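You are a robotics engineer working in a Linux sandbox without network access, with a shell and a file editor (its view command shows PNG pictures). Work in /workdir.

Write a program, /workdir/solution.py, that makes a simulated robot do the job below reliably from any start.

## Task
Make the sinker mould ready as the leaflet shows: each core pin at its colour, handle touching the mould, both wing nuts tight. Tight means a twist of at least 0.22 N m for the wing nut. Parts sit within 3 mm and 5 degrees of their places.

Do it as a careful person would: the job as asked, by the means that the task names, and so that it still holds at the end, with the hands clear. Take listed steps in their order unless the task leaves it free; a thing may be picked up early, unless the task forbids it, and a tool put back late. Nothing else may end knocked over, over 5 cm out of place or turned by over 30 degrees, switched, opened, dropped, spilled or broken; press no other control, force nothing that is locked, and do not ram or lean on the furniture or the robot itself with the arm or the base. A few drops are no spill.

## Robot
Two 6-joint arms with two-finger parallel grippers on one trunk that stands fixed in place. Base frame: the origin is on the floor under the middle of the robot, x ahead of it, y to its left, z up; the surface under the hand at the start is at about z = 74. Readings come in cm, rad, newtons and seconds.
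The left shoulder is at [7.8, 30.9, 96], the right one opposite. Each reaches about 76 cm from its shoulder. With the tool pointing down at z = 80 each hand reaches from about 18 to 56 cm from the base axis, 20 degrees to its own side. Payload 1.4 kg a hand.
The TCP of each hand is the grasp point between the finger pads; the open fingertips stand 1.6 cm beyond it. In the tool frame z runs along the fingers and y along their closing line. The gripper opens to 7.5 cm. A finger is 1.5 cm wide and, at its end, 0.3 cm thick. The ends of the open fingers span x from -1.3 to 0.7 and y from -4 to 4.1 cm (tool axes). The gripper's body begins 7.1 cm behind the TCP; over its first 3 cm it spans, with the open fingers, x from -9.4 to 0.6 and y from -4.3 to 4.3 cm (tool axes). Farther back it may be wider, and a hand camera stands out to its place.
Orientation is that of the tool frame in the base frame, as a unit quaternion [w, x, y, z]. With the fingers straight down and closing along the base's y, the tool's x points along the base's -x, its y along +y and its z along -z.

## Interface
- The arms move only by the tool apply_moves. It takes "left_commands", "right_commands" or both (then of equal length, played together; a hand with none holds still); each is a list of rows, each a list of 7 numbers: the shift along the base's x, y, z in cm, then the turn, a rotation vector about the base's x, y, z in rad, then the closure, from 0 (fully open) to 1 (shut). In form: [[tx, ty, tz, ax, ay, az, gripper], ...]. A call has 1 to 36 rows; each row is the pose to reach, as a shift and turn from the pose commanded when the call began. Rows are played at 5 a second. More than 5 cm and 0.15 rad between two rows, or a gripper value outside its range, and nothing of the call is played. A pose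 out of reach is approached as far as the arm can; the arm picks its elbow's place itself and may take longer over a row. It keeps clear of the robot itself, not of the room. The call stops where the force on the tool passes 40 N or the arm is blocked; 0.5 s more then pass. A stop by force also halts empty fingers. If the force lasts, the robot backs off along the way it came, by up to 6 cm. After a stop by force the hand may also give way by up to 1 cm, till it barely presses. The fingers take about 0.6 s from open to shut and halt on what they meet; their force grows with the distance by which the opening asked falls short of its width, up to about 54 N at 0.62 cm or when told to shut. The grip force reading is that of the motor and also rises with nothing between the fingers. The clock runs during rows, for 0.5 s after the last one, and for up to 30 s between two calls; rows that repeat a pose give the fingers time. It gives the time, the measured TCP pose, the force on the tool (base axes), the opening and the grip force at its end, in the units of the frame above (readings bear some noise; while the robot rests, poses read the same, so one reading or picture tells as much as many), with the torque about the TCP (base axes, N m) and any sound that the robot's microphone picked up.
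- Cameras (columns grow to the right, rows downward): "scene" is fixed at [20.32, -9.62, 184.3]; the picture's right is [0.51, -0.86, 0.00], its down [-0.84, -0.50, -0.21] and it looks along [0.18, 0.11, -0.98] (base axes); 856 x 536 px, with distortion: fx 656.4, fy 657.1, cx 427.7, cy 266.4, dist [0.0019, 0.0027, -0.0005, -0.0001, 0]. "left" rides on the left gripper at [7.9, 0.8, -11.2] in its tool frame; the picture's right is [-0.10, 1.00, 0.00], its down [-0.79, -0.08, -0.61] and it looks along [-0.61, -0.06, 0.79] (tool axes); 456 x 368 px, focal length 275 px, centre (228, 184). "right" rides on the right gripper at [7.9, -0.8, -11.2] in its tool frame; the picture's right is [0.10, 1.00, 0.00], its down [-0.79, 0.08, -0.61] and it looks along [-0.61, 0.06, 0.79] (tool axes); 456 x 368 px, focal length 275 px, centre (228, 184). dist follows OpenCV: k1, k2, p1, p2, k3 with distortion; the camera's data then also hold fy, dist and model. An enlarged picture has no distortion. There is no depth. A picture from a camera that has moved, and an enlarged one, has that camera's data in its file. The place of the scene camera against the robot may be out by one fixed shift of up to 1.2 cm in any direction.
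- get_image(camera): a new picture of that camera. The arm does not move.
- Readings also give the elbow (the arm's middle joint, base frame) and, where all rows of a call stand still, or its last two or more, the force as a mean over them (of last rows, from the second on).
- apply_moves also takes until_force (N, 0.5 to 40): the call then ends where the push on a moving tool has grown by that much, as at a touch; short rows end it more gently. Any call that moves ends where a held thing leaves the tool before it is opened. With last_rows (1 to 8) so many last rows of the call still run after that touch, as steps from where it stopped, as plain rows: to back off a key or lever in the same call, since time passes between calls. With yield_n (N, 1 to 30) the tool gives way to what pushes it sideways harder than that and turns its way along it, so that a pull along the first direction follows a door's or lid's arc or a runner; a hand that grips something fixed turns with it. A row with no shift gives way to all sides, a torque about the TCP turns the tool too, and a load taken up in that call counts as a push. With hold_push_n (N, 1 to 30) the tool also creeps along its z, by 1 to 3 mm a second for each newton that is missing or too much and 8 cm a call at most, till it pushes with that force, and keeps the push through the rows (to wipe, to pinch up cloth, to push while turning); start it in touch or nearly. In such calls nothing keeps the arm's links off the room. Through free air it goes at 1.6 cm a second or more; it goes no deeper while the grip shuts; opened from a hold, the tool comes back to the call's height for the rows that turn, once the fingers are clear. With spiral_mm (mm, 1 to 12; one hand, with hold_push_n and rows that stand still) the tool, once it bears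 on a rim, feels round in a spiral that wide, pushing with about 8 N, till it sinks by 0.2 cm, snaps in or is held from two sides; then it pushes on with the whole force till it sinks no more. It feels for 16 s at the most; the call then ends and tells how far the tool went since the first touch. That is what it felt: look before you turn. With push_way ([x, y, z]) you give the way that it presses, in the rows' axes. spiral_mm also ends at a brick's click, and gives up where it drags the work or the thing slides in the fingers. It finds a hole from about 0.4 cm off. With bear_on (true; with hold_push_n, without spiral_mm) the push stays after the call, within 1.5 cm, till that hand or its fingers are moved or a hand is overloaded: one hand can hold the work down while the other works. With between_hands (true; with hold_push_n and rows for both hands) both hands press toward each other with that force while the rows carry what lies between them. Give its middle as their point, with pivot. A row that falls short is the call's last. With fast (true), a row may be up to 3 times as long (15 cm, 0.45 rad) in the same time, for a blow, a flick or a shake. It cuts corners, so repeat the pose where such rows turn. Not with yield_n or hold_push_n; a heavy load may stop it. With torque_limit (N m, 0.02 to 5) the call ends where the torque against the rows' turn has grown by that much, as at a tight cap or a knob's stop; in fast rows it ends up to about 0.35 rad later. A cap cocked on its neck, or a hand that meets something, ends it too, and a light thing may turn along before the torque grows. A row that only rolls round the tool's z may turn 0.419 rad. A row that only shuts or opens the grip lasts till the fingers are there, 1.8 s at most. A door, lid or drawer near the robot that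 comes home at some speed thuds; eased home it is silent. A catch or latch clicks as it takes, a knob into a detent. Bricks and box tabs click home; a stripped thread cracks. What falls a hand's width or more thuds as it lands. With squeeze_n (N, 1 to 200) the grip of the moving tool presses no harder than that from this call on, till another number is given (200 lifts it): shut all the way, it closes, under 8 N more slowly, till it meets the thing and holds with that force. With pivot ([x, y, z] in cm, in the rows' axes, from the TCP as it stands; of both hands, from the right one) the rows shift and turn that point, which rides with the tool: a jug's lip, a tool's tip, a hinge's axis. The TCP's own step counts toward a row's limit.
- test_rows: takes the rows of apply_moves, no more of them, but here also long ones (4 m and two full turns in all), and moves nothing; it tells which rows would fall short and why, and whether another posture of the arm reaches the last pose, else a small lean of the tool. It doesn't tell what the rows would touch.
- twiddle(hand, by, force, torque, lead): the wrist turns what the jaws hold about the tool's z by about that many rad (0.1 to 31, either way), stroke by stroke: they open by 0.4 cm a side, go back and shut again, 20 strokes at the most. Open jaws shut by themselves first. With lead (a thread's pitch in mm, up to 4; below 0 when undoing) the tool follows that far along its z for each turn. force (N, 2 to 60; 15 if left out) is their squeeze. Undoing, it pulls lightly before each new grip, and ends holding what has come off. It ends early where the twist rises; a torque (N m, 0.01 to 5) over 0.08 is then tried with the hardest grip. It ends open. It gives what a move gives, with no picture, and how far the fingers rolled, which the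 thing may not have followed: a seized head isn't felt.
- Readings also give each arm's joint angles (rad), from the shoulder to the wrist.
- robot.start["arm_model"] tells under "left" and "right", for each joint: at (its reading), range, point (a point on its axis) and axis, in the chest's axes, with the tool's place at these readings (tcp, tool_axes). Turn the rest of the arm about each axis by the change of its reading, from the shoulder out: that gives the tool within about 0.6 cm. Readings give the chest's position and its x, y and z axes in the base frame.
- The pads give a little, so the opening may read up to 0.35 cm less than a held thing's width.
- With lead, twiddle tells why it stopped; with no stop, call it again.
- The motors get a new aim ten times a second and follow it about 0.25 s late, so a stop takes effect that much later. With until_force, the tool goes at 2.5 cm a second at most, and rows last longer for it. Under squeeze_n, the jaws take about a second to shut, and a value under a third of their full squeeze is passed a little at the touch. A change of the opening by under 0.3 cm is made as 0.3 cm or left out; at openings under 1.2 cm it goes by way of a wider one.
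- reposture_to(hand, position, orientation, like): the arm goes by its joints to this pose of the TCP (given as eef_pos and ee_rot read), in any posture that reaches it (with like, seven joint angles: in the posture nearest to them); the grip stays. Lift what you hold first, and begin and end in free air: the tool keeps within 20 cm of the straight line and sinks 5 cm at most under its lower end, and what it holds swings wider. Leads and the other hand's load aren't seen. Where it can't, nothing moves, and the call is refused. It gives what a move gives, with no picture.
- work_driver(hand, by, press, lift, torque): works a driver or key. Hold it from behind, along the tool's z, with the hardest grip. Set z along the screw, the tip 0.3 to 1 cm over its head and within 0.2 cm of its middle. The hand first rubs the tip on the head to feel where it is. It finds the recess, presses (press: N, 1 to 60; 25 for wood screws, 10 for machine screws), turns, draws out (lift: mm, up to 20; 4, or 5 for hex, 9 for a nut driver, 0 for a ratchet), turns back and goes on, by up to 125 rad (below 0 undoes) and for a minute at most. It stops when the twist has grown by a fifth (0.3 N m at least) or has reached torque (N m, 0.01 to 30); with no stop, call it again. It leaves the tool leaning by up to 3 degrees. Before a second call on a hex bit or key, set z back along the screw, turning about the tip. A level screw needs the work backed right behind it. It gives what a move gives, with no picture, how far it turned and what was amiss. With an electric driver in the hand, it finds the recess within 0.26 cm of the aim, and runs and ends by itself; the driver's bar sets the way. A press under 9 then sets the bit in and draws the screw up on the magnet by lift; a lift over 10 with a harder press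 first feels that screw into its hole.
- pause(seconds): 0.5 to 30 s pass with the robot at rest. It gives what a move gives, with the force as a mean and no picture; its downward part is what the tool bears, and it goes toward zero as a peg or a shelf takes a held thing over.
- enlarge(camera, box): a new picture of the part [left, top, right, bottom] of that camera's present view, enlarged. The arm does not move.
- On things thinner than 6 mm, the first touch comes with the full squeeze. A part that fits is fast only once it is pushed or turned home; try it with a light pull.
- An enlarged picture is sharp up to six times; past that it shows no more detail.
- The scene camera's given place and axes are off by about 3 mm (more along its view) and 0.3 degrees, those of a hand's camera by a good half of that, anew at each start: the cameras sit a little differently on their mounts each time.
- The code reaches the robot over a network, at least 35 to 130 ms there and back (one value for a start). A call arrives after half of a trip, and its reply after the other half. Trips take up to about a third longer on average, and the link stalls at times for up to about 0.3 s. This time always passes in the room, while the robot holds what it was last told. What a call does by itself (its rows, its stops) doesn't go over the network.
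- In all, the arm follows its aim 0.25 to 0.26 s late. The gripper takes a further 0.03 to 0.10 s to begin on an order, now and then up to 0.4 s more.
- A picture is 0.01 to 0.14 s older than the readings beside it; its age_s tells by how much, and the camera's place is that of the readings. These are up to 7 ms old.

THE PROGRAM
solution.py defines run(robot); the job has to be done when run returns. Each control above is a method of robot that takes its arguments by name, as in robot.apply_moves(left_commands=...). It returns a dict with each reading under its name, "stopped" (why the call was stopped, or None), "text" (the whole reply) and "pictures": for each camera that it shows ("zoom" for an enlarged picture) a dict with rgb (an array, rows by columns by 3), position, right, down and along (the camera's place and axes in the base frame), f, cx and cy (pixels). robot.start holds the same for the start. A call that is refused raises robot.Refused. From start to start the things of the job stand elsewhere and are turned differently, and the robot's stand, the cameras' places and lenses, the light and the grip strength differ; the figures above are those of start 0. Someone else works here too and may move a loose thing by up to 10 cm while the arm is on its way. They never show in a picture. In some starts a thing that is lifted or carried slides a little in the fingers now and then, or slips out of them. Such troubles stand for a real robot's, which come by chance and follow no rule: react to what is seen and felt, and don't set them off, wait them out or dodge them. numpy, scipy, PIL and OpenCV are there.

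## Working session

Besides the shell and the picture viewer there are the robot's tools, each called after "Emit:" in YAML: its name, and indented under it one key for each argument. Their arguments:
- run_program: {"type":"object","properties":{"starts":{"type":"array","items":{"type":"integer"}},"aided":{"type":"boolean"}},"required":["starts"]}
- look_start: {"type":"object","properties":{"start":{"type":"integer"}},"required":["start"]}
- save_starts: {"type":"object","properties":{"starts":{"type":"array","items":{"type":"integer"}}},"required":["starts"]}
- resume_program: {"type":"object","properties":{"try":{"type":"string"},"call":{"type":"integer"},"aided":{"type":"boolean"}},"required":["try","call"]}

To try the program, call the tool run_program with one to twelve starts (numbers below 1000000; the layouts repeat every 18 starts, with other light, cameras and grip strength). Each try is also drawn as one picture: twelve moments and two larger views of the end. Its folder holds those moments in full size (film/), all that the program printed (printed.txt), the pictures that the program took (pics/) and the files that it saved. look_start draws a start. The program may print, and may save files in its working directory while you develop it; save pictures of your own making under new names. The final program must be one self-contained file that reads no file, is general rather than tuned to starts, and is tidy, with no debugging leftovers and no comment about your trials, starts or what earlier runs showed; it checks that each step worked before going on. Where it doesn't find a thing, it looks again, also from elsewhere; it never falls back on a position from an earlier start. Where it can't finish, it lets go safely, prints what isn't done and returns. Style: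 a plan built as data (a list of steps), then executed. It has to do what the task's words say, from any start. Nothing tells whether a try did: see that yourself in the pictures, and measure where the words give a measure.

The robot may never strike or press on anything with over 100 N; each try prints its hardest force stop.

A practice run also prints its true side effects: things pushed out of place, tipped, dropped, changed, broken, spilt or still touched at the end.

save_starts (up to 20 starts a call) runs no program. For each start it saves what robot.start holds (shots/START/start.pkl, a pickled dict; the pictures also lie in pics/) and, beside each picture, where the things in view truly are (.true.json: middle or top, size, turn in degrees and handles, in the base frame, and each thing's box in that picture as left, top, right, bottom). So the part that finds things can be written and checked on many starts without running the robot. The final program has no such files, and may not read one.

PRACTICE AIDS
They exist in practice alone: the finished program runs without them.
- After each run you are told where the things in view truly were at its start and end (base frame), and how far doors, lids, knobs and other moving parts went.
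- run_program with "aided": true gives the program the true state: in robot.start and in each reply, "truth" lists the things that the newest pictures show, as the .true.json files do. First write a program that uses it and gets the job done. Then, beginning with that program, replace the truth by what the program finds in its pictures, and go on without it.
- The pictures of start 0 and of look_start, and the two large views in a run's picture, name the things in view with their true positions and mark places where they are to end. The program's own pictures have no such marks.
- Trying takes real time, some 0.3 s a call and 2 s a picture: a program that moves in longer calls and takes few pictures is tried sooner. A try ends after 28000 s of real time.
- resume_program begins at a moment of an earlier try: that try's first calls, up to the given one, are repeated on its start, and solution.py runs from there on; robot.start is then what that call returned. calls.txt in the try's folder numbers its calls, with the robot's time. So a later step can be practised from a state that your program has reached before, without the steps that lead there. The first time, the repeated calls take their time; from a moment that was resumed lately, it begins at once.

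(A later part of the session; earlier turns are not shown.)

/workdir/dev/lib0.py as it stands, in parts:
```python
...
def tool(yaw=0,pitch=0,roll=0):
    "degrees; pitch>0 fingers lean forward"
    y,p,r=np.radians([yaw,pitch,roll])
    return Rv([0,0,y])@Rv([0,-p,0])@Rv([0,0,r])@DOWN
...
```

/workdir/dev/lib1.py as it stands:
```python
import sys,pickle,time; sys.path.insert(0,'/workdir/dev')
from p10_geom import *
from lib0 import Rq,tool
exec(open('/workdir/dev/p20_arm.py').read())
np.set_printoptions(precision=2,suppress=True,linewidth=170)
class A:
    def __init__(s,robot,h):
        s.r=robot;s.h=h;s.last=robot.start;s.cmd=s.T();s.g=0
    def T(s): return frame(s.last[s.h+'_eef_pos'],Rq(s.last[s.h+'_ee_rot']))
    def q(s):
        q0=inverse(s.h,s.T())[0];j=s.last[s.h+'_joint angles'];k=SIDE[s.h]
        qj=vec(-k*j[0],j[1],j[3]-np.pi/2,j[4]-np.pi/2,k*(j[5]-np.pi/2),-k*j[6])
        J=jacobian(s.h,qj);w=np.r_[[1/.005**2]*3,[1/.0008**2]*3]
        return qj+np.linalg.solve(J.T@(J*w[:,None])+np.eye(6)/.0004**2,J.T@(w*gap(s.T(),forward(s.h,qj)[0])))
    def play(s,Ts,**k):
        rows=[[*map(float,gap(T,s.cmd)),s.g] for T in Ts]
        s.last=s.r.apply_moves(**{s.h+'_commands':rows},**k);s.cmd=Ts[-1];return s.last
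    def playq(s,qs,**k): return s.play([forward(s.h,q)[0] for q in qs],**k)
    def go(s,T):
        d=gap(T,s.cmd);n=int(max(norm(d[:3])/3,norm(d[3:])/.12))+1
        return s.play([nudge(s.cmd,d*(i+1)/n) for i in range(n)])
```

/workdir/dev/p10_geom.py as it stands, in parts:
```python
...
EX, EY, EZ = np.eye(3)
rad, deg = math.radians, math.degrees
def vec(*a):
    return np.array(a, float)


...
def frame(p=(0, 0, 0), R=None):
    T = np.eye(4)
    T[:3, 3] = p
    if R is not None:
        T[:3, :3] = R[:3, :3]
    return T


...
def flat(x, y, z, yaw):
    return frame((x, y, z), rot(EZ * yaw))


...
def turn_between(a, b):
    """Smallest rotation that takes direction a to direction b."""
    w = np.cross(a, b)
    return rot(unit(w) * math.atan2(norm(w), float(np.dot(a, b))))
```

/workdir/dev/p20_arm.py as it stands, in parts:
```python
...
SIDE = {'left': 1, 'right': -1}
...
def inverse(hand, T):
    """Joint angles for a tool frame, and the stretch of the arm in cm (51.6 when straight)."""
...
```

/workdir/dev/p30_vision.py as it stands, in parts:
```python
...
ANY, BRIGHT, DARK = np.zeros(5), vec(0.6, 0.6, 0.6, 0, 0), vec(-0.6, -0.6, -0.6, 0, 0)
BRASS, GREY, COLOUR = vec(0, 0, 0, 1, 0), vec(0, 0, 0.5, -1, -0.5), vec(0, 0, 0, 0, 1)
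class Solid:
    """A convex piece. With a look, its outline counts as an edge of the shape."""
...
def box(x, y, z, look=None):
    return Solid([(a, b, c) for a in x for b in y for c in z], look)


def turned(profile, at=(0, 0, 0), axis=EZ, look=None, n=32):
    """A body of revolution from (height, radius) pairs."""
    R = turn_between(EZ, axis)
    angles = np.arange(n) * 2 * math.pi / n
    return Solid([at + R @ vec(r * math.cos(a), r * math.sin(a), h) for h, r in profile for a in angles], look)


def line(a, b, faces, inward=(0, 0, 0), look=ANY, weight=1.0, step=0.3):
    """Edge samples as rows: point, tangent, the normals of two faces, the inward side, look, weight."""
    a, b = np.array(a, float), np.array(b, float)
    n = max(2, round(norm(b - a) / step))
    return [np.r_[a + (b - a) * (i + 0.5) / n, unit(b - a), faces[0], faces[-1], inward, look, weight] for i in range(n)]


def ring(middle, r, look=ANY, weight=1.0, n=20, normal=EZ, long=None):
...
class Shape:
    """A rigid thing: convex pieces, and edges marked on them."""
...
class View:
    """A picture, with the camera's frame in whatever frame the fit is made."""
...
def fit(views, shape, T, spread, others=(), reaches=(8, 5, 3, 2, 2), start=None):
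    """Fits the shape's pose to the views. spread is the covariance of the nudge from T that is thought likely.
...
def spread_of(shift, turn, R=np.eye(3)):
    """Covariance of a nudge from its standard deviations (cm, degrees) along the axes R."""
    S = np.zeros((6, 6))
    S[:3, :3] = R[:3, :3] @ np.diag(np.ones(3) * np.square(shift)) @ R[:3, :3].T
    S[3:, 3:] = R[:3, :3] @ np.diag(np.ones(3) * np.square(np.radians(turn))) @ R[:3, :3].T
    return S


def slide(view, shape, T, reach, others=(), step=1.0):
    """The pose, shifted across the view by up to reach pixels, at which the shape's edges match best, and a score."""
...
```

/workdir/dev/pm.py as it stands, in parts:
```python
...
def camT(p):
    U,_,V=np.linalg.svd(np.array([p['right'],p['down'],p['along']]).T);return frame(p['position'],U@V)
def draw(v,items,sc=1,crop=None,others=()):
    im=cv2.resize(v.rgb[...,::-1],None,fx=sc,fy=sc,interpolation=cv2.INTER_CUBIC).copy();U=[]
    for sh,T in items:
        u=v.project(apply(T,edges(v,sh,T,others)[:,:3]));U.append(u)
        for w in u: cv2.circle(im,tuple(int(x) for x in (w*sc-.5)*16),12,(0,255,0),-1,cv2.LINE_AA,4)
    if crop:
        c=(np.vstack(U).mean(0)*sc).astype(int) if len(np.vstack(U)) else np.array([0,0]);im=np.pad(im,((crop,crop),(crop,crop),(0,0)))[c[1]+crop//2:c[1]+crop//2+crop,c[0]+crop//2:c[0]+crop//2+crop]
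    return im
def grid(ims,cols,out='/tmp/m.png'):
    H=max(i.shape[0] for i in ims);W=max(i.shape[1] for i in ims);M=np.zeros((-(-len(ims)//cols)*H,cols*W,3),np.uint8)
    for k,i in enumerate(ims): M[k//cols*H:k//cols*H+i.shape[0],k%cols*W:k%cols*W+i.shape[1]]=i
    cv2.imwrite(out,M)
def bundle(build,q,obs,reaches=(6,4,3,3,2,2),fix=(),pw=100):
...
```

View /tmp/m.png

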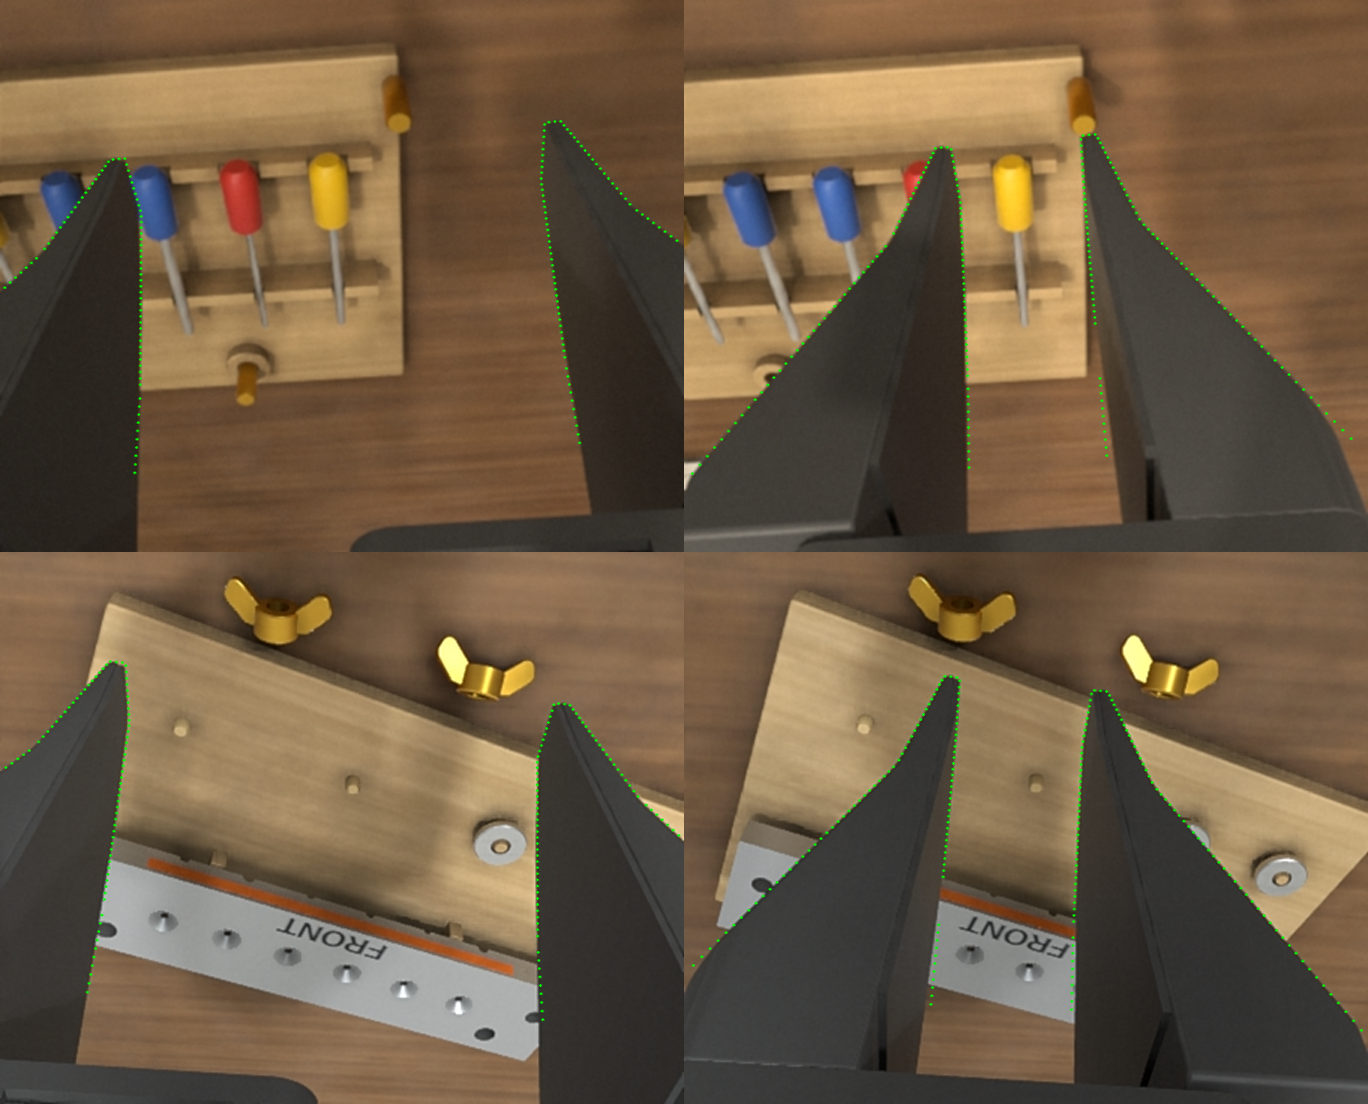

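```bash
cd /workdir/dev; sed -n 1,45p ba.py; cat > /tmp/b4.py <<'E'
from pm import *
def board(q):
    S=[box((-13.5,13.5),(-8.5,8.5),(0,1.2)),box((-12.8,12.8),(1.7,7.3),(2.2,3.6))];M=[]
    for a,b,n in(((-13.5,-8.5),(13.5,-8.5),-EY),((-13.5,8.5),(13.5,8.5),EY),((-13.5,-8.5),(-13.5,8.5),-EX),((13.5,-8.5),(13.5,8.5),EX)):
        M+=line((*a,q['bz']),(*b,q['bz']),(EZ,),-n,ANY,step=.5)
    for x in(q['w0'],q['w1']):
        S.append(turned([(1.9,q['wr']),(2.3,q['wr'])],at=vec(x,q['wy'],0),look=GREY));M+=ring(vec(x,q['wy'],2.3),q['wi'],DARK)
    for x in(q['n0'],q['n1']): M+=ring(vec(x,q['wy'],q['nz']),q['nr'],n=8)
    for s in(-1,1):
        M+=ring(vec(s*9.8,q['ty']+1.6,3.6),.537,DARK)+ring(vec(s*11.4,q['ty']-.6,3.6),.467,DARK)
    return Shape(S,M)
q=dict(bz=1.12,w0=-10,w1=-5,wy=-4.5,wr=1.15,wi=.44,n0=2,n1=9.5,nz=2,nr=.27,ty=4.5)
obs=[]
for r in('009_start2','009_start14','009_start8'):
    L=pickle.load(open(f'/workdir/runs/{r}/log.pkl','rb'));tr=L[0].get('truth0') or L[0]['truth']
    t=[t for t in tr if t['name']=='clamp board'][0];T=flat(*t['centre'][:2],74,rad(t['yaw']))
    vs=[View(l['pic'],camT(l['pic'])) for l in L if l['tag']=='clamp board']
    T1,sc=slide(vs[1],board(q),T,50,step=2)
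    T1=fit(vs,board(q),T1,spread_of(1,1),reaches=(12,8,6,4)).T
    obs.append(dict(views=vs,T=T1,T0=T,spread=spread_of(1,.5)))
for st,ids in((0,(24,26,28,30)),(16,(12,14,16,18))):
  L=pickle.load(open(f'/workdir/runs/010_start{st}/log.pkl','rb'));tr=L[0]['truth0']
  t=[t for t in tr if t['name']=='clamp board'][0];T=flat(*t['centre'][:2],74,rad(t['yaw']))
  for i in ids:
    vs=[View(l['pic'],camT(l['pic'])) for l in L[i:i+2]]
    T1,sc=slide(vs[0],board(q),T,25,step=2)
    f=fit(vs[:1],board(q),T1,spread_of(1,3),reaches=(12,8,6,4,3))
    if f.quality>.5:obs.append(dict(views=vs,T=f.T,T0=T,spread=spread_of(3,5)))
bundle(board,q,obs,reaches=(8,6,4,3,3,2))
ims=[draw(o['views'][1],[(board(q),o['T'])],.8) for o in obs[:2]]+[draw(o['views'][1],[(board(q),o['T'])],1.1) for o in obs[3:5]]
def dowel(q): return Shape([turned([(-1.4,.5-q['c']),(-1.4+q['h'],.5),(1.4-q['h'],.5),(1.4,.5-q['c'])],look=BRASS)],ring(vec(0,0,1.4),.5-q['c'],weight=.5))
q=dict(c=.12,h=.25);obs=[]
L=pickle.load(open(f'/workdir/runs/010_start0/log.pkl','rb'))
for i in(21,23):
    v=View(L[i]['pic'],camT(L[i]['pic']));T=slide(v,dowel(q),frame(L[i]['c']),80,step=2)[0]
    T=fit([v],dowel(q),T,spread_of(1,3)).T;obs.append(dict(views=[v],T=T,T0=T,spread=spread_of(2,4)))
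bundle(dowel,q,obs)
grid(ims+[draw(o['views'][0],[(dowel(q),o['T'])],2.5,crop=400) for o in obs],2)
E
./r /tmp/b4.py
```

```text
import sys,pickle; sys.path.insert(0,'/workdir/dev')
from edges0 import *
from scipy.optimize import least_squares
np.set_printoptions(precision=3,suppress=True,linewidth=160)
G=(1,1,1)
def mould(q):
    s=Shape(); zt=0.;L=12.8;Wd=q['hw']
    for sx in(-1,1):
        s.line((sx*L,-Wd,0),(sx*L,Wd,0),EZ,sx*EX,-sx*EX,G,n=24)
        s.ring((sx*q['hx'],q['hy'],0),q['hr'],col=(-1,-1,-1))
        s.ring((sx*q['sx'],q['sy'],q['sz']),q['sr'],n=16)
        s.line((sx*q['bx'],q['by0']+.3,q['bz']),(sx*q['bx'],q['by1']-.3,q['bz']),EZ,w=.3,n=30)
        s.line((sx*q['rx'],q['ry0'],q['rz']),(sx*q['rx'],q['ry1'],q['rz']),EZ,w=.3,n=5)
        s.line((sx*L,-Wd,-.1),(sx*L,-Wd,q['lz']+.1),-EY,sx*EX,n=6)
    xs=[-12.8,-8,-7,-5,-4,-2,-1,1,2,4,5,7,8,12.8]
    for a,b in zip(xs[::2],xs[1::2]):
        for sy in(-1,1): s.line((a,sy*Wd,0),(b,sy*Wd,0),EZ,sy*EY,-sy*EY,G,n=int((b-a)*4))
    s.line((-8.9,q['ry1'],q['rz']),(8.9,q['ry1'],q['rz']),EZ,w=.3,n=40)
    s.line((-8.9,q['ry0'],q['rz']),(8.9,q['ry0'],q['rz']),EZ,w=.3,n=40)
    s.line((-13.7,q['by0'],q['bz']),(13.7,q['by0'],q['bz']),EZ,w=.3,n=60)
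    s.line((-12.7,-Wd,q['lz']),(12.7,-Wd,q['lz']),-EY,w=.3,n=60)
    for i,c in enumerate('BRYRBY'):
        x=(i-2.5)*q['pitch'];col={'B':(0,.3,1),'R':(1,0,0),'Y':(1,.8,0)}[c]
        for k in(-1,1):
            s.line((x+k*q['lw'],q['ly']-.5,q['lz']),(x+k*q['lw'],q['ly']+.5,q['lz']),EZ,None,-k*EX,col,n=5)
            s.line((x-1,q['ly']+k*q['lh'],q['lz']),(x+1,q['ly']+k*q['lh'],q['lz']),EZ,None,-k*EY,col,n=8)
        s.ring(((i-2.5)*3,0,0),q['c'+c],ry=q['cl'],arc=lambda e:abs(e[0])>.5,w=.5)
    s.boxes=[((-12.75,-Wd+.05,q['lz']),(12.75,Wd-.05,-.05)),((-8.9,q['ry0']+.05,q['lz']),(8.9,q['ry1']-.05,q['rz']-.05))]
    return s.done()
MQ=dict(hw=2.8,hx=9.8,hy=1.6,hr=.52,sx=11.4,sy=-.6,sz=3.3,sr=.3,bx=14,by0=-7.95,by1=3.2,bz=-2.25,rx=9,ry0=-5.4,ry1=-4.4,rz=-.65,lz=-2.2,pitch=3,lw=1.3,lh=.75,ly=-7.0,cB=1.04,cR=.74,cY=.9,cl=2.2)
def top(q):
    s=Shape();L=12.8;Wd=q['hw'];h=q['h']
    for sx in(-1,1):
        s.line((sx*L,-Wd,0),(sx*L,Wd,0),EZ,sx*EX,n=24)
        s.line((sx*L,-Wd,-h),(sx*L,Wd,-h),sx*EX,n=24)
        s.line((-L,sx*Wd,0),(L,sx*Wd,0),EZ,sx*EY,n=80)
        s.line((sx*L,-Wd,-.1),(sx*L,-Wd,-h+.1),-EY,sx*EX,n=6)
        s.ring((sx*q['hx'],q['hy'],0),q['hr'],col=(-1,-1,-1))
        s.ring((sx*q['sx'],q['sy'],0),q['sr'],col=(-1,-1,-1))
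        s.line((sx*q['ox'],-Wd,q['o0']-.1),(sx*q['ox'],-Wd,q['o1']+.1),-EY,None,-sx*EX,(1,-.3,-1),n=4)
    s.line((-L,-Wd,-h),(L,-Wd,-h),-EY,n=80)
    s.line((-8.8,-Wd,q['o0']),(8.8,-Wd,q['o0']),-EY,None,-EZ,(1,-.3,-1),n=50)
    s.line((-8.8,-Wd,q['o1']),(8.8,-Wd,q['o1']),-EY,None,EZ,(1,-.3,-1),n=50)
    for i in range(6): s.ring(((i-2.5)*q['pitch'],q['cy'],0),q['cr'],w=.5)
    return s.done()
{'bz': 1.118, 'w0': -9.997, 'w1': -4.992, 'wy': -4.493, 'wr': 1.095, 'wi': 0.438, 'n0': 1.958, 'n1': 9.416, 'nz': 1.905, 'nr': 0.217, 'ty': 4.529} [0.28 0.31 0.39 0.15 0.18 0.21 0.16 0.14 0.14 0.61 0.68 1.01 0.57 0.43 1.62 0.55 0.21 0.26 0.31 0.37 0.15 0.23 0.45 0.63 0.23]
{'c': 0.087, 'h': 0.226} [0.24 0.27]
```

View /tmp/m.png

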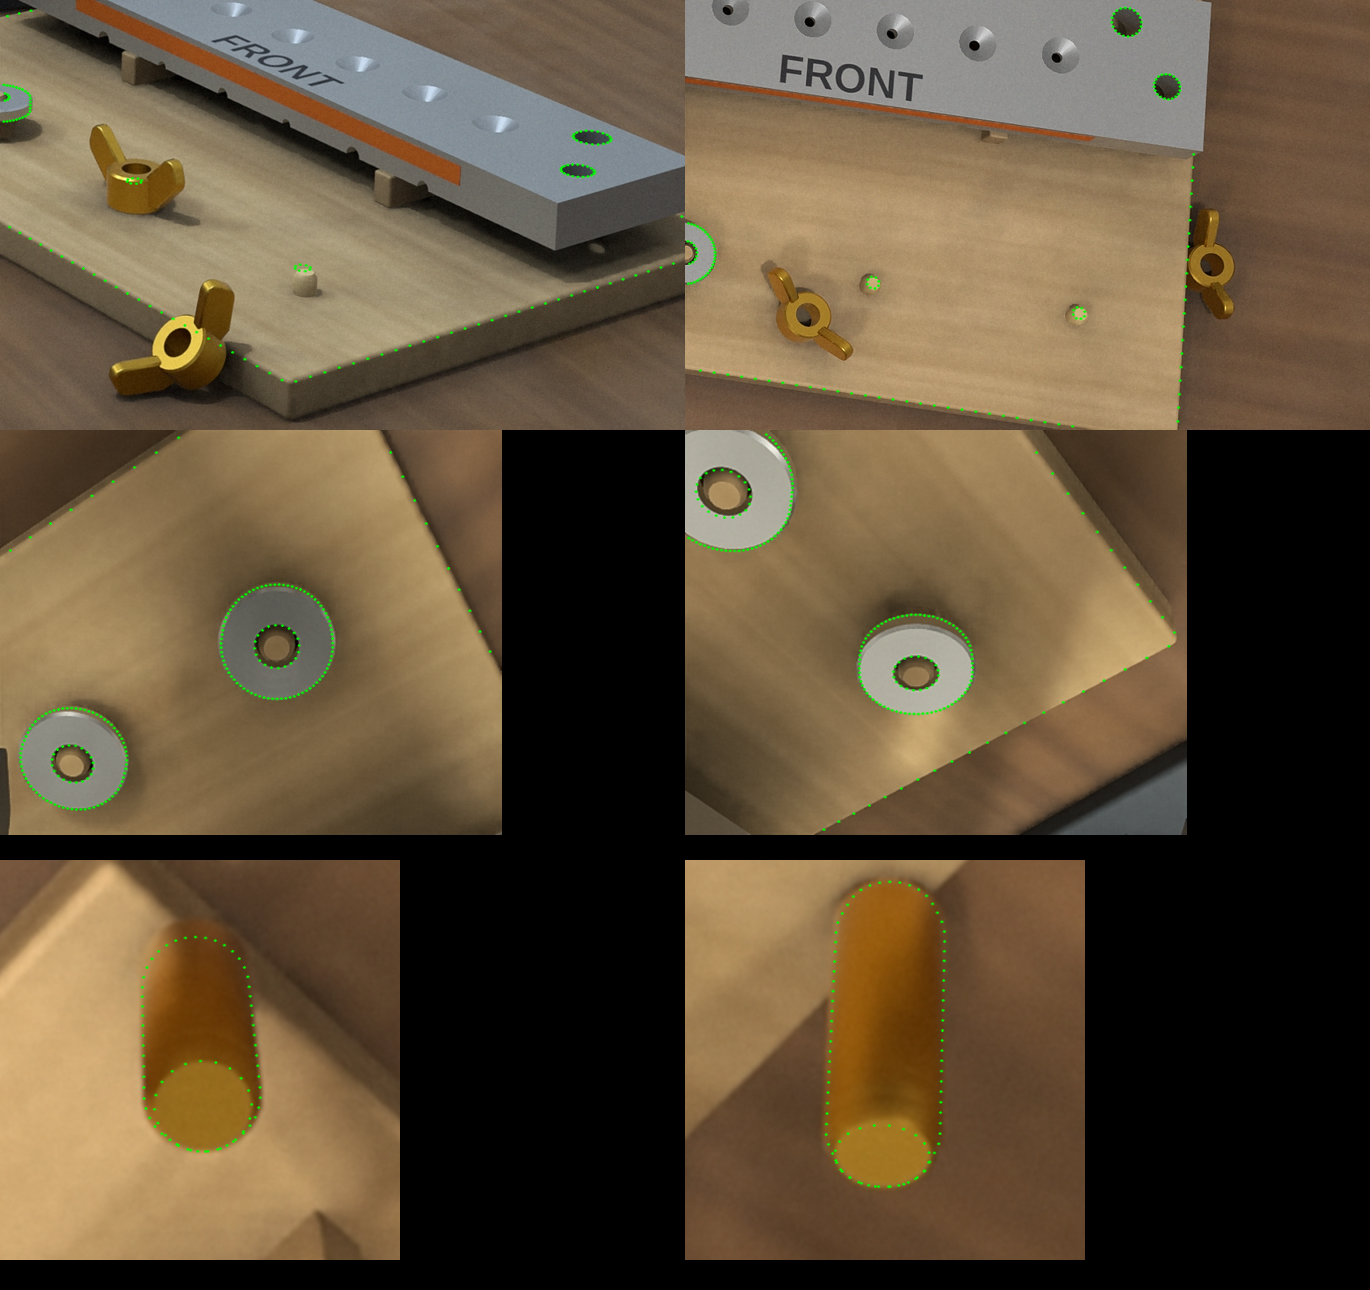

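```bash
cd /workdir/dev; cat > p40_shapes.py <<'E'
# ---------------------------------------------------------------- the things (cm)
# Boards and mould: x along the length to the robot's right, y away from the robot, z up.

TABLE, BOARD, BLOCK = 74.0, 1.2, 3.0
GROOVES = (np.arange(6) - 2.5) * 3.0
HOLES = {side: vec(-9.8 * s, 1.6, 0) for side, s in SIDE.items()}
STUDS = {side: vec(-11.4 * s, -0.6, 0) for side, s in SIDE.items()}
STUD_TOP, TOP_THICK, WASHER_THICK = 3.3, 1.4, 0.4
SHAFTS = {'red': 0.115, 'yellow': 0.16, 'blue': 0.21}
ORANGE = vec(0.7, -0.2, -0.7, 0, 0)


def label_place(i):
    return vec(GROOVES[i], -6.8, -2.18)


def make_mould():
    """The origin is the middle of the block's upper face."""
    solids = [box((-12.8, 12.8), (-2.8, 2.8), (-2.2, 0)), box((-14, 14), (-7.8, 3.4), (-BLOCK, -2.2)),
              box((-8.97, 8.97), (-5.19, -4.21), (-2.2, -0.83))]
    marks = line((-13.7, -7.75, -2.33), (13.7, -7.75, -2.33), [EZ], weight=0.3)
    marks += line((-12.7, -2.8, -2.18), (12.7, -2.8, -2.18), [-EY], weight=0.3)
    for y in (-5.19, -4.21):
        marks += line((-8.9, y, -0.83), (8.9, y, -0.83), [EZ], weight=0.3, step=0.45)
    for side, s in (('left', -1), ('right', 1)):
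        solids.append(turned([(0, 0.4), (STUD_TOP - 0.2, 0.4), (STUD_TOP, 0.29)], STUDS[side], n=16))
        marks += line((12.8 * s, -2.8, 0), (12.8 * s, 2.8, 0), [EZ, s * EX], -s * EX, BRIGHT, step=0.2)
        marks += line((12.8 * s, -2.8, -0.1), (12.8 * s, -2.8, -2.1), [-EY, s * EX])
        marks += line((14 * s, -7.4, -2.33), (14 * s, 2.9, -2.33), [EZ], weight=0.3)
        marks += ring(HOLES[side], 0.516, DARK, n=24) + ring(STUDS[side] + STUD_TOP * EZ, 0.29, weight=0.5, n=16)
        for a, b in zip([-12.8, *(GROOVES + 0.5)], [*(GROOVES - 0.5), 12.8]):
            marks += line((a, 2.8 * s, 0), (b, 2.8 * s, 0), [EZ, s * EY], -s * EY, BRIGHT, step=0.25)
        for i in range(6):
            at = label_place(i)
            marks += line(at + (1.28 * s, -0.5, 0), at + (1.28 * s, 0.5, 0), [EZ], -s * EX, COLOUR, step=0.2)
            marks += line(at + (-1, 0.745 * s, 0), at + (1, 0.745 * s, 0), [EZ], -s * EY, COLOUR, step=0.25)
    return Shape(solids, marks)


def make_top():
    """The origin is the middle of the lower face."""
    h, marks = TOP_THICK, line((-12.8, -2.8, 0), (12.8, -2.8, 0), [-EY], weight=0.5)
    for side, s in (('left', -1), ('right', 1)):
        marks += line((12.8 * s, -2.8, h), (12.8 * s, 2.8, h), [EZ, s * EX], step=0.2)
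        marks += line((12.8 * s, -2.8, 0), (12.8 * s, 2.8, 0), [s * EX], weight=0.5)
        marks += line((-12.8, 2.8 * s, h), (12.8, 2.8 * s, h), [EZ, s * EY])
        marks += line((12.8 * s, -2.8, 0.1), (12.8 * s, -2.8, h - 0.1), [-EY, s * EX], step=0.2)
        marks += ring(HOLES[side] + h * EZ, 0.537) + ring(STUDS[side] + h * EZ, 0.467)
        marks += line((9 * s, -2.8, 0.68), (9 * s, -2.8, 1.1), [-EY], -s * EX, ORANGE, step=0.1)
        marks += line((-8.8, -2.8, 0.89 + 0.31 * s), (8.8, -2.8, 0.89 + 0.31 * s), [-EY], -s * EZ, ORANGE)
    for x in GROOVES:
        marks += ring(vec(x, 0, h), 0.67, weight=0.5)
    return Shape([box((-12.8, 12.8), (-2.8, 2.8), (0, h))], marks)


def make_board(x, y):
    marks = []
    for s in (-1, 1):
        marks += line((-x, y * s, 1.12), (x, y * s, 1.12), [EZ], -s * EY, BRIGHT, step=0.4)
        marks += line((x * s, -y, 1.12), (x * s, y, 1.12), [EZ], -s * EX, BRIGHT, step=0.4)
    return [box((-x, x), (-y, y), (0, BOARD))], marks


SLOTS = [frame(((i - 2.5) * 3.6, -2.9, 2.85), turn_between(EZ, EY)) for i in range(6)]
HOLDERS = [vec(x, 7.2, BOARD) for x in (-4, 4)]
WASHER_PEGS = [vec(x, -4.5, 2.1) for x in (-10, -5)]
TOP_REST = frame((0, 4.5, 2.2))


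def make_pin_board():
    solids, marks = make_board(12, 9.5)
    for y0, y1, z, slot in ((0.9, 1.5, 3.0, 0.3), (-5.72, -5.12, 2.5, 0.85)):
        for i in range(7):
            a, b = max(-10.8, (i - 3.5) * 3.6 + slot), min(10.8, (i - 2.5) * 3.6 - slot)
            solids.append(box((a, b), (y0, y1), (BOARD, z)))
            marks += line((a, y0, z), (b, y0, z), [EZ], weight=0.5) + line((a, y1, z), (b, y1, z), [EZ], weight=0.5)
    for at in HOLDERS:
        solids.append(turned([(0, 1.1), (0.78, 1.1)], at, n=16))
        marks += ring(at + 0.78 * EZ, 1.09, weight=0.5) + ring(at + 0.78 * EZ, 0.555)
    return Shape(solids, marks)


def make_clamp_board():
    solids, marks = make_board(13.5, 8.5)
    solids += [turned([(BOARD, 0.35), (top, 0.35)], vec(x, -4.5, 0), n=8) for x, top in ((-10, 2.4), (-5, 2.4), (2, 1.95), (9.5, 1.95))]
    solids += [box((x - 0.5, x + 0.5), (1.0, 8.0), (BOARD, 2.2)) for x in (-6, 6)]
    return Shape(solids, marks)


def make_pin(r):
    """The origin is the handle's shoulder, and z runs along the shaft."""
    return Shape([turned([(-3.1, 0.47), (-2.8, 0.72), (-0.2, 0.72), (0, 0.52)], look=COLOUR, n=24),
                  turned([(0, r), (6.0, r), (6.3, 0.7 * r)], look=GREY, n=12)])


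def make_nut():
    """The origin is the middle of the lower face, and x runs along the wings."""
    wing = [(0.7, 0.25), (1.14, 0.25), (1.96, 1.04), (2.06, 1.27), (1.95, 1.72), (1.76, 1.9), (1.53, 1.88), (0.7, 1.1)]
    hub = turned([(0, 0.8), (0.04, 0.83), (1.04, 0.83), (1.08, 0.8)], look=BRASS)
    wings = [Solid([(s * x, y, z) for x, z in wing for y in (-0.16, 0.16)], BRASS) for s in (-1, 1)]
    return Shape([hub] + wings, ring(1.08 * EZ, 0.43, n=24) + ring(0 * EZ, 0.46, n=24, normal=-EZ))


@functools.lru_cache(64)
def make_gripper(width):
    """Fingers, body and camera in the tool frame."""
    levels = ((1.6, -0.62, 0.275), (-1.14, -2.65, 0.75), (-5.5, -4.7, 2.5), (-7.1, -5.6, 2.6))
    solids = []
    for s in (-1, 1):
        cuts = [[(x, s * (width / 2 + y), z) for x in (back, 0.61) for y in (0, thick)] for z, back, thick in levels]
        solids += [Solid(cuts[0] + cuts[1], DARK), Solid(cuts[1] + cuts[2], DARK)]
    solids += [box((-9.4, 0.6), (-max(4.3, width / 2 + 2.6), max(4.3, width / 2 + 2.6)), (-13, -7.1)),
               box((-5.0, 0.9), (-width / 2 - 2.6, width / 2 + 2.6), (-7.1, -5.5))]
    return Shape(solids)


MOULD, TOP, PIN_BOARD, CLAMP_BOARD, NUT = make_mould(), make_top(), make_pin_board(), make_clamp_board(), make_nut()
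PINS = {colour: make_pin(r) for colour, r in SHAFTS.items()}
DOWEL = Shape([turned([(-1.4, 0.41), (-1.17, 0.5), (1.17, 0.5), (1.4, 0.41)], look=BRASS)],
              ring(1.4 * EZ, 0.41, weight=0.7) + ring(-1.4 * EZ, 0.41, weight=0.7, normal=-EZ))
WASHER = Shape([turned([(-0.2, 1.1), (0.2, 1.1)], look=ANY)], ring(0.2 * EZ, 0.44) + ring(-0.2 * EZ, 0.44, normal=-EZ))
E
cat > ../solution.py <<'E'
import sys; sys.path.insert(0,'/workdir/dev')
from lib1 import *
def run(robot):
    rng=np.random.default_rng(1);log=[]
    band=np.radians([.45,1.6,1.2,.9,.8,.8])
    for h in('left',):
      a=A(robot,h)
      T=frame((48,12,88),tool(-20,15))
      from scipy.spatial.transform import Rotation as Rot
      x=Rot.from_matrix(T[:3,:3]).as_quat()
      a.last=robot.reposture_to(hand=h,position=list(T[:3,3]),orientation=[x[3],*x[:3]]);a.cmd=T
      print(a.last['text'][:200])
      q0=inverse(h,T)[0]
      a.playq([q0+band*1.8*(1-i/20)*(-1)**(i//2) for i in range(20)]+[q0],fast=True)
      bias=q0-a.q();print(np.degrees(bias))
      for n in(1,2,4):
        for i in range(70):
            q=a.q();u=rng.uniform(.5,2.0+1.2/n,6)*band*np.where(q-q0+rng.normal(0,.01,6)>0,-1,1)
            t=time.time()
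            a.playq([q+bias+u]*n+[q+bias],fast=True)
            log.append((n,q,u,a.q()-q,a.last[h+'_force'],a.last[h+'_wrist_torque'],time.time()-t))
    pickle.dump(log,open('log.pkl','wb'))
E
```

```text
(no output)
```

Emit:
run_program:
  starts: [0,3,7]
  aided: true

```text
start 0: the program ran to its end; ended at 271 s after 212 calls; force stops 0; side effects: none; picture: runs/011_start0/film.png
truly, at the start (base frame, cm): sinker mould middle [46.7, -4.0, 77.1], turned -92.0 degrees; blue core pin middle [48.0, 27.7, 76.8], turned -90.0 degrees; red core pin middle [48.0, 31.3, 76.8], turned -90.0 degrees; yellow core pin middle [48.0, 34.9, 76.8], turned -90.0 degrees; red core pin middle [47.9, 16.9, 76.8], turned -90.0 degrees; blue core pin middle [48.0, 24.1, 76.8], turned -90.0 degrees; yellow core pin middle [47.9, 20.5, 76.8], turned -90.0 degrees; brass dowel middle [56.5, 29.9, 76.6], turned 90.0 degrees; brass dowel middle [41.0, 37.7, 76.6], turned 139.0 degrees; mould top middle [52.0, -36.5, 76.9], turned -98.0 degrees; thick washer middle [44.4, -25.3, 76.1], turned 82.0 degrees; thick washer middle [43.7, -30.3, 76.1], turned 82.0 degrees; wing nut middle [37.1, -37.2, 74.8], turned 77.0 degrees; wing nut middle [43.2, -47.1, 76.2], turned 52.0 degrees; clamp board middle [47.5, -35.9, 75.2], turned -98.0 degrees; pin board middle [49.3, 25.9, 75.5], turned -90.0 degrees
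truly, at the end (base frame, cm): sinker mould middle [46.7, -4.0, 77.1], turned -92.0 degrees; blue core pin middle [48.0, 27.7, 76.8], turned -90.0 degrees; red core pin middle [48.0, 31.3, 76.8], turned -90.0 degrees; yellow core pin middle [48.0, 34.9, 76.8], turned -90.0 degrees; red core pin middle [47.9, 16.9, 76.8], turned -90.0 degrees; blue core pin middle [48.0, 24.1, 76.8], turned -90.0 degrees; yellow core pin middle [47.9, 20.5, 76.8], turned -90.0 degrees; brass dowel middle [41.0, 37.7, 76.6], turned 139.0 degrees; mould top middle [52.0, -36.5, 76.9], turned -98.0 degrees; thick washer middle [44.4, -25.3, 76.1], turned 82.0 degrees; thick washer middle [43.7, -30.3, 76.1], turned 82.0 degrees; wing nut middle [37.1, -37.2, 74.8], turned 77.0 degrees; wing nut middle [43.2, -47.1, 76.2], turned 52.0 degrees; pin board middle [49.3, 25.9, 75.5], turned -90.0 degrees; leaflet middle [76.0, -5.1, 87.3], turned -87.0 degrees; clamp board middle [47.5, -35.9, 75.2], turned -98.0 degrees
time_s: 1.4
left_eef_pos: [46.56, 11.9, 87.9]
left_ee_rot: [0.107, 0.197, 0.974, -0.022]
left_force: [-9.6, 2.9, -1.4]
left_wrist_torque: [0.08, 0.08, -0.1]
left_gripper_width: 7.49
left_gripper_force
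[-0.1  -0.15 -0.13 -0.16  0.03  0.22]

start 3: the program ran to its end; ended at 285 s after 212 calls; force stops 0; side effects: none; picture: runs/011_start3/film.png
truly, at the start (base frame, cm): sinker mould middle [44.0, -5.6, 77.1], turned -92.0 degrees; blue core pin middle [47.9, 30.2, 76.8], turned -95.0 degrees; red core pin middle [48.3, 33.8, 76.8], turned -95.0 degrees; yellow core pin middle [48.6, 37.4, 76.8], turned -95.0 degrees; red core pin middle [46.9, 19.5, 76.8], turned -95.0 degrees; blue core pin middle [47.6, 26.6, 76.8], turned -95.0 degrees; yellow core pin middle [47.3, 23.0, 76.8], turned -95.0 degrees; brass dowel middle [56.6, 31.6, 76.6], turned 85.0 degrees; brass dowel middle [60.7, 5.6, 75.4], turned 153.0 degrees; mould top middle [58.2, -38.5, 76.9], turned -99.0 degrees; thick washer middle [50.9, -27.2, 76.1], turned 81.0 degrees; thick washer middle [50.1, -32.1, 76.1], turned 81.0 degrees; wing nut middle [36.3, -36.3, 75.0], turned -153.0 degrees; wing nut middle [45.7, -51.4, 75.3], turned 81.0 degrees; pin board middle [49.1, 28.3, 75.5], turned -95.0 degrees; clamp board middle [53.7, -37.8, 75.2], turned -99.0 degrees
truly, at the end (base frame, cm): sinker mould middle [44.0, -5.6, 77.1], turned -92.0 degrees; blue core pin middle [47.9, 30.2, 76.8], turned -95.0 degrees; red core pin middle [48.3, 33.8, 76.8], turned -95.0 degrees; yellow core pin middle [48.6, 37.4, 76.8], turned -95.0 degrees; red core pin middle [46.9, 19.5, 76.8], turned -95.0 degrees; blue core pin middle [47.6, 26.6, 76.8], turned -95.0 degrees; yellow core pin middle [47.3, 23.0, 76.8], turned -95.0 degrees; brass dowel middle [60.7, 5.6, 75.4], turned 153.0 degrees; mould top middle [58.2, -38.5, 76.9], turned -99.0 degrees; thick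 washer middle [50.9, -27.2, 76.1], turned 81.0 degrees; thick washer middle [50.1, -32.1, 76.1], turned 81.0 degrees; wing nut middle [36.3, -36.3, 75.0], turned -153.0 degrees; wing nut middle [45.7, -51.4, 75.3], turned 81.0 degrees; pin board middle [49.1, 28.3, 75.5], turned -95.0 degrees; leaflet middle [78.0, -5.7, 87.3], turned -95.0 degrees; clamp board middle [53.7, -37.8, 75.2], turned -99.0 degrees
time_s: 1.4
left_eef_pos: [46.52, 11.77, 87.87]
left_ee_rot: [0.108, 0.2, 0.974, -0.021]
left_force: [-9.8, 1.9, -2.3]
left_wrist_torque: [0.09, 0.07, -0.08]
left_gripper_width: 7.5
left_gripper_force
[ 0.08 -0.16 -0.24  0.07 -0.   -0.12]

start 7: the program ran to its end; ended at 276 s after 212 calls; force stops 0; side effects: none; picture: runs/011_start7/film.png
truly, at the start (base frame, cm): sinker mould middle [49.8, -0.6, 77.1], turned -83.0 degrees; blue core pin middle [57.3, 35.3, 76.8], turned -94.0 degrees; red core pin middle [57.5, 38.9, 76.8], turned -94.0 degrees; yellow core pin middle [57.8, 42.5, 76.8], turned -94.0 degrees; red core pin middle [56.6, 24.6, 76.8], turned -94.0 degrees; blue core pin middle [57.1, 31.7, 76.8], turned -94.0 degrees; yellow core pin middle [56.8, 28.2, 76.8], turned -94.0 degrees; brass dowel middle [65.9, 36.9, 76.6], turned 86.0 degrees; brass dowel middle [62.4, 45.1, 76.6], turned -152.0 degrees; mould top middle [61.6, -33.3, 76.9], turned -86.0 degrees; thick washer middle [51.9, -23.9, 76.1], turned 94.0 degrees; thick washer middle [52.3, -28.9, 76.1], turned 94.0 degrees; wing nut middle [42.9, -33.9, 75.0], turned -44.0 degrees; wing nut middle [51.7, -41.3, 76.2], turned 143.0 degrees; clamp board middle [57.1, -33.6, 75.2], turned -86.0 degrees; pin board middle [58.5, 33.4, 75.5], turned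 -94.0 degrees
truly, at the end (base frame, cm): sinker mould middle [49.8, -0.6, 77.1], turned -83.0 degrees; blue core pin middle [57.3, 35.3, 76.8], turned -94.0 degrees; red core pin middle [57.5, 38.9, 76.8], turned -94.0 degrees; yellow core pin middle [57.8, 42.5, 76.8], turned -94.0 degrees; red core pin middle [56.6, 24.6, 76.8], turned -94.0 degrees; blue core pin middle [57.1, 31.7, 76.8], turned -94.0 degrees; yellow core pin middle [56.8, 28.2, 76.8], turned -94.0 degrees; brass dowel middle [65.9, 36.9, 76.6], turned 86.0 degrees; brass dowel middle [62.4, 45.1, 76.6], turned -152.0 degrees; mould top middle [61.6, -33.3, 76.9], turned -86.0 degrees; thick washer middle [51.9, -23.9, 76.1], turned 94.0 degrees; thick washer middle [52.3, -28.9, 76.1], turned 94.0 degrees; wing nut middle [42.9, -33.9, 75.0], turned -44.0 degrees; wing nut middle [51.7, -41.3, 76.2], turned 143.0 degrees; pin board middle [58.5, 33.4, 75.5], turned -94.0 degrees; leaflet middle [83.3, 0.3, 87.3], turned -89.0 degrees
time_s: 1.4
left_eef_pos: [46.79, 11.86, 88.11]
left_ee_rot: [0.116, 0.196, 0.974, -0.024]
left_force: [-10.5, 2.7, -0.8]
left_wrist_torque: [0.0, 0.1, -0.05]
left_gripper_width: 7.5
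left_gripper_forc
[ 0.   -0.45 -0.15 -0.19 -0.09  0.12]
```

```bash
cd /workdir/dev; cat pl.py; cat > /tmp/p.py <<'E'
from pm import *
im=np.full((900,1620,3),255,np.uint8)
for s,col in((0,(0,0,255)),(3,(0,160,0)),(7,(255,0,0))):
    L=pickle.load(open(f'/workdir/runs/011_start{s}/log.pkl','rb'));print(np.mean([l[-1] for l in L]))
    for n,q,u,d,F,M,t in L:
        r={1:0,2:1,4:2}[n]
        for j in range(6):
            x,y=abs(deg(u[j])),deg(d[j])*np.sign(u[j])
            p=(int(j*270+20+x*(50 if j in(1,2) else 80)),int(r*300+260-y*120))
            cv2.circle(im,p,2,col,-1) if u[j]>0 else cv2.drawMarker(im,p,col,cv2.MARKER_CROSS,5)
for r in range(3):
    for j in range(6):
        for y in(0,.5,1,1.5):cv2.line(im,(j*270+20,int(r*300+260-y*120)),(j*270+260,int(r*300+260-y*120)),(200,200,200))
        for x in range(5 if j in(1,2) else 3):
            X=int(j*270+20+x*(50 if j in(1,2) else 80));cv2.line(im,(X,r*300+50),(X,r*300+270),(200,200,200));cv2.putText(im,str(x),(X,r*300+290),0,.4,(0,0,0))
cv2.imwrite('/tmp/m.png',im)
E
./r /tmp/p.py
```

```text
import pickle,sys,numpy as np,cv2
def plot(series,W=560,H=400,title=''):
    im=np.full((H,W,3),255,np.uint8);al=np.vstack([np.c_[x,y] for x,y in series]);lo,hi=al.min(0),al.max(0);hi=hi+1e-9
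    f=lambda x,y:(int(40+(x-lo[0])/(hi[0]-lo[0])*(W-50)),int(H-20-(y-lo[1])/(hi[1]-lo[1])*(H-40)))
    cols=[(255,0,0),(0,0,255),(0,150,0),(0,0,0),(200,0,200),(0,160,200)]
    cv2.line(im,f(lo[0],0),f(hi[0],0),(200,200,200));cv2.line(im,f(0,lo[1]),f(0,hi[1]),(200,200,200))
    for k,(x,y) in enumerate(series):
        for a,b in zip(x,y): cv2.circle(im,f(a,b),2,cols[k%6],-1)
    cv2.putText(im,f'{title} x {lo[0]:.2f}..{hi[0]:.2f} y {lo[1]:.2f}..{hi[1]:.2f}',(5,14),0,.5,(0,0,0));return im
0.3387956914447603
0.35294996897379555
0.33222514901842387
```

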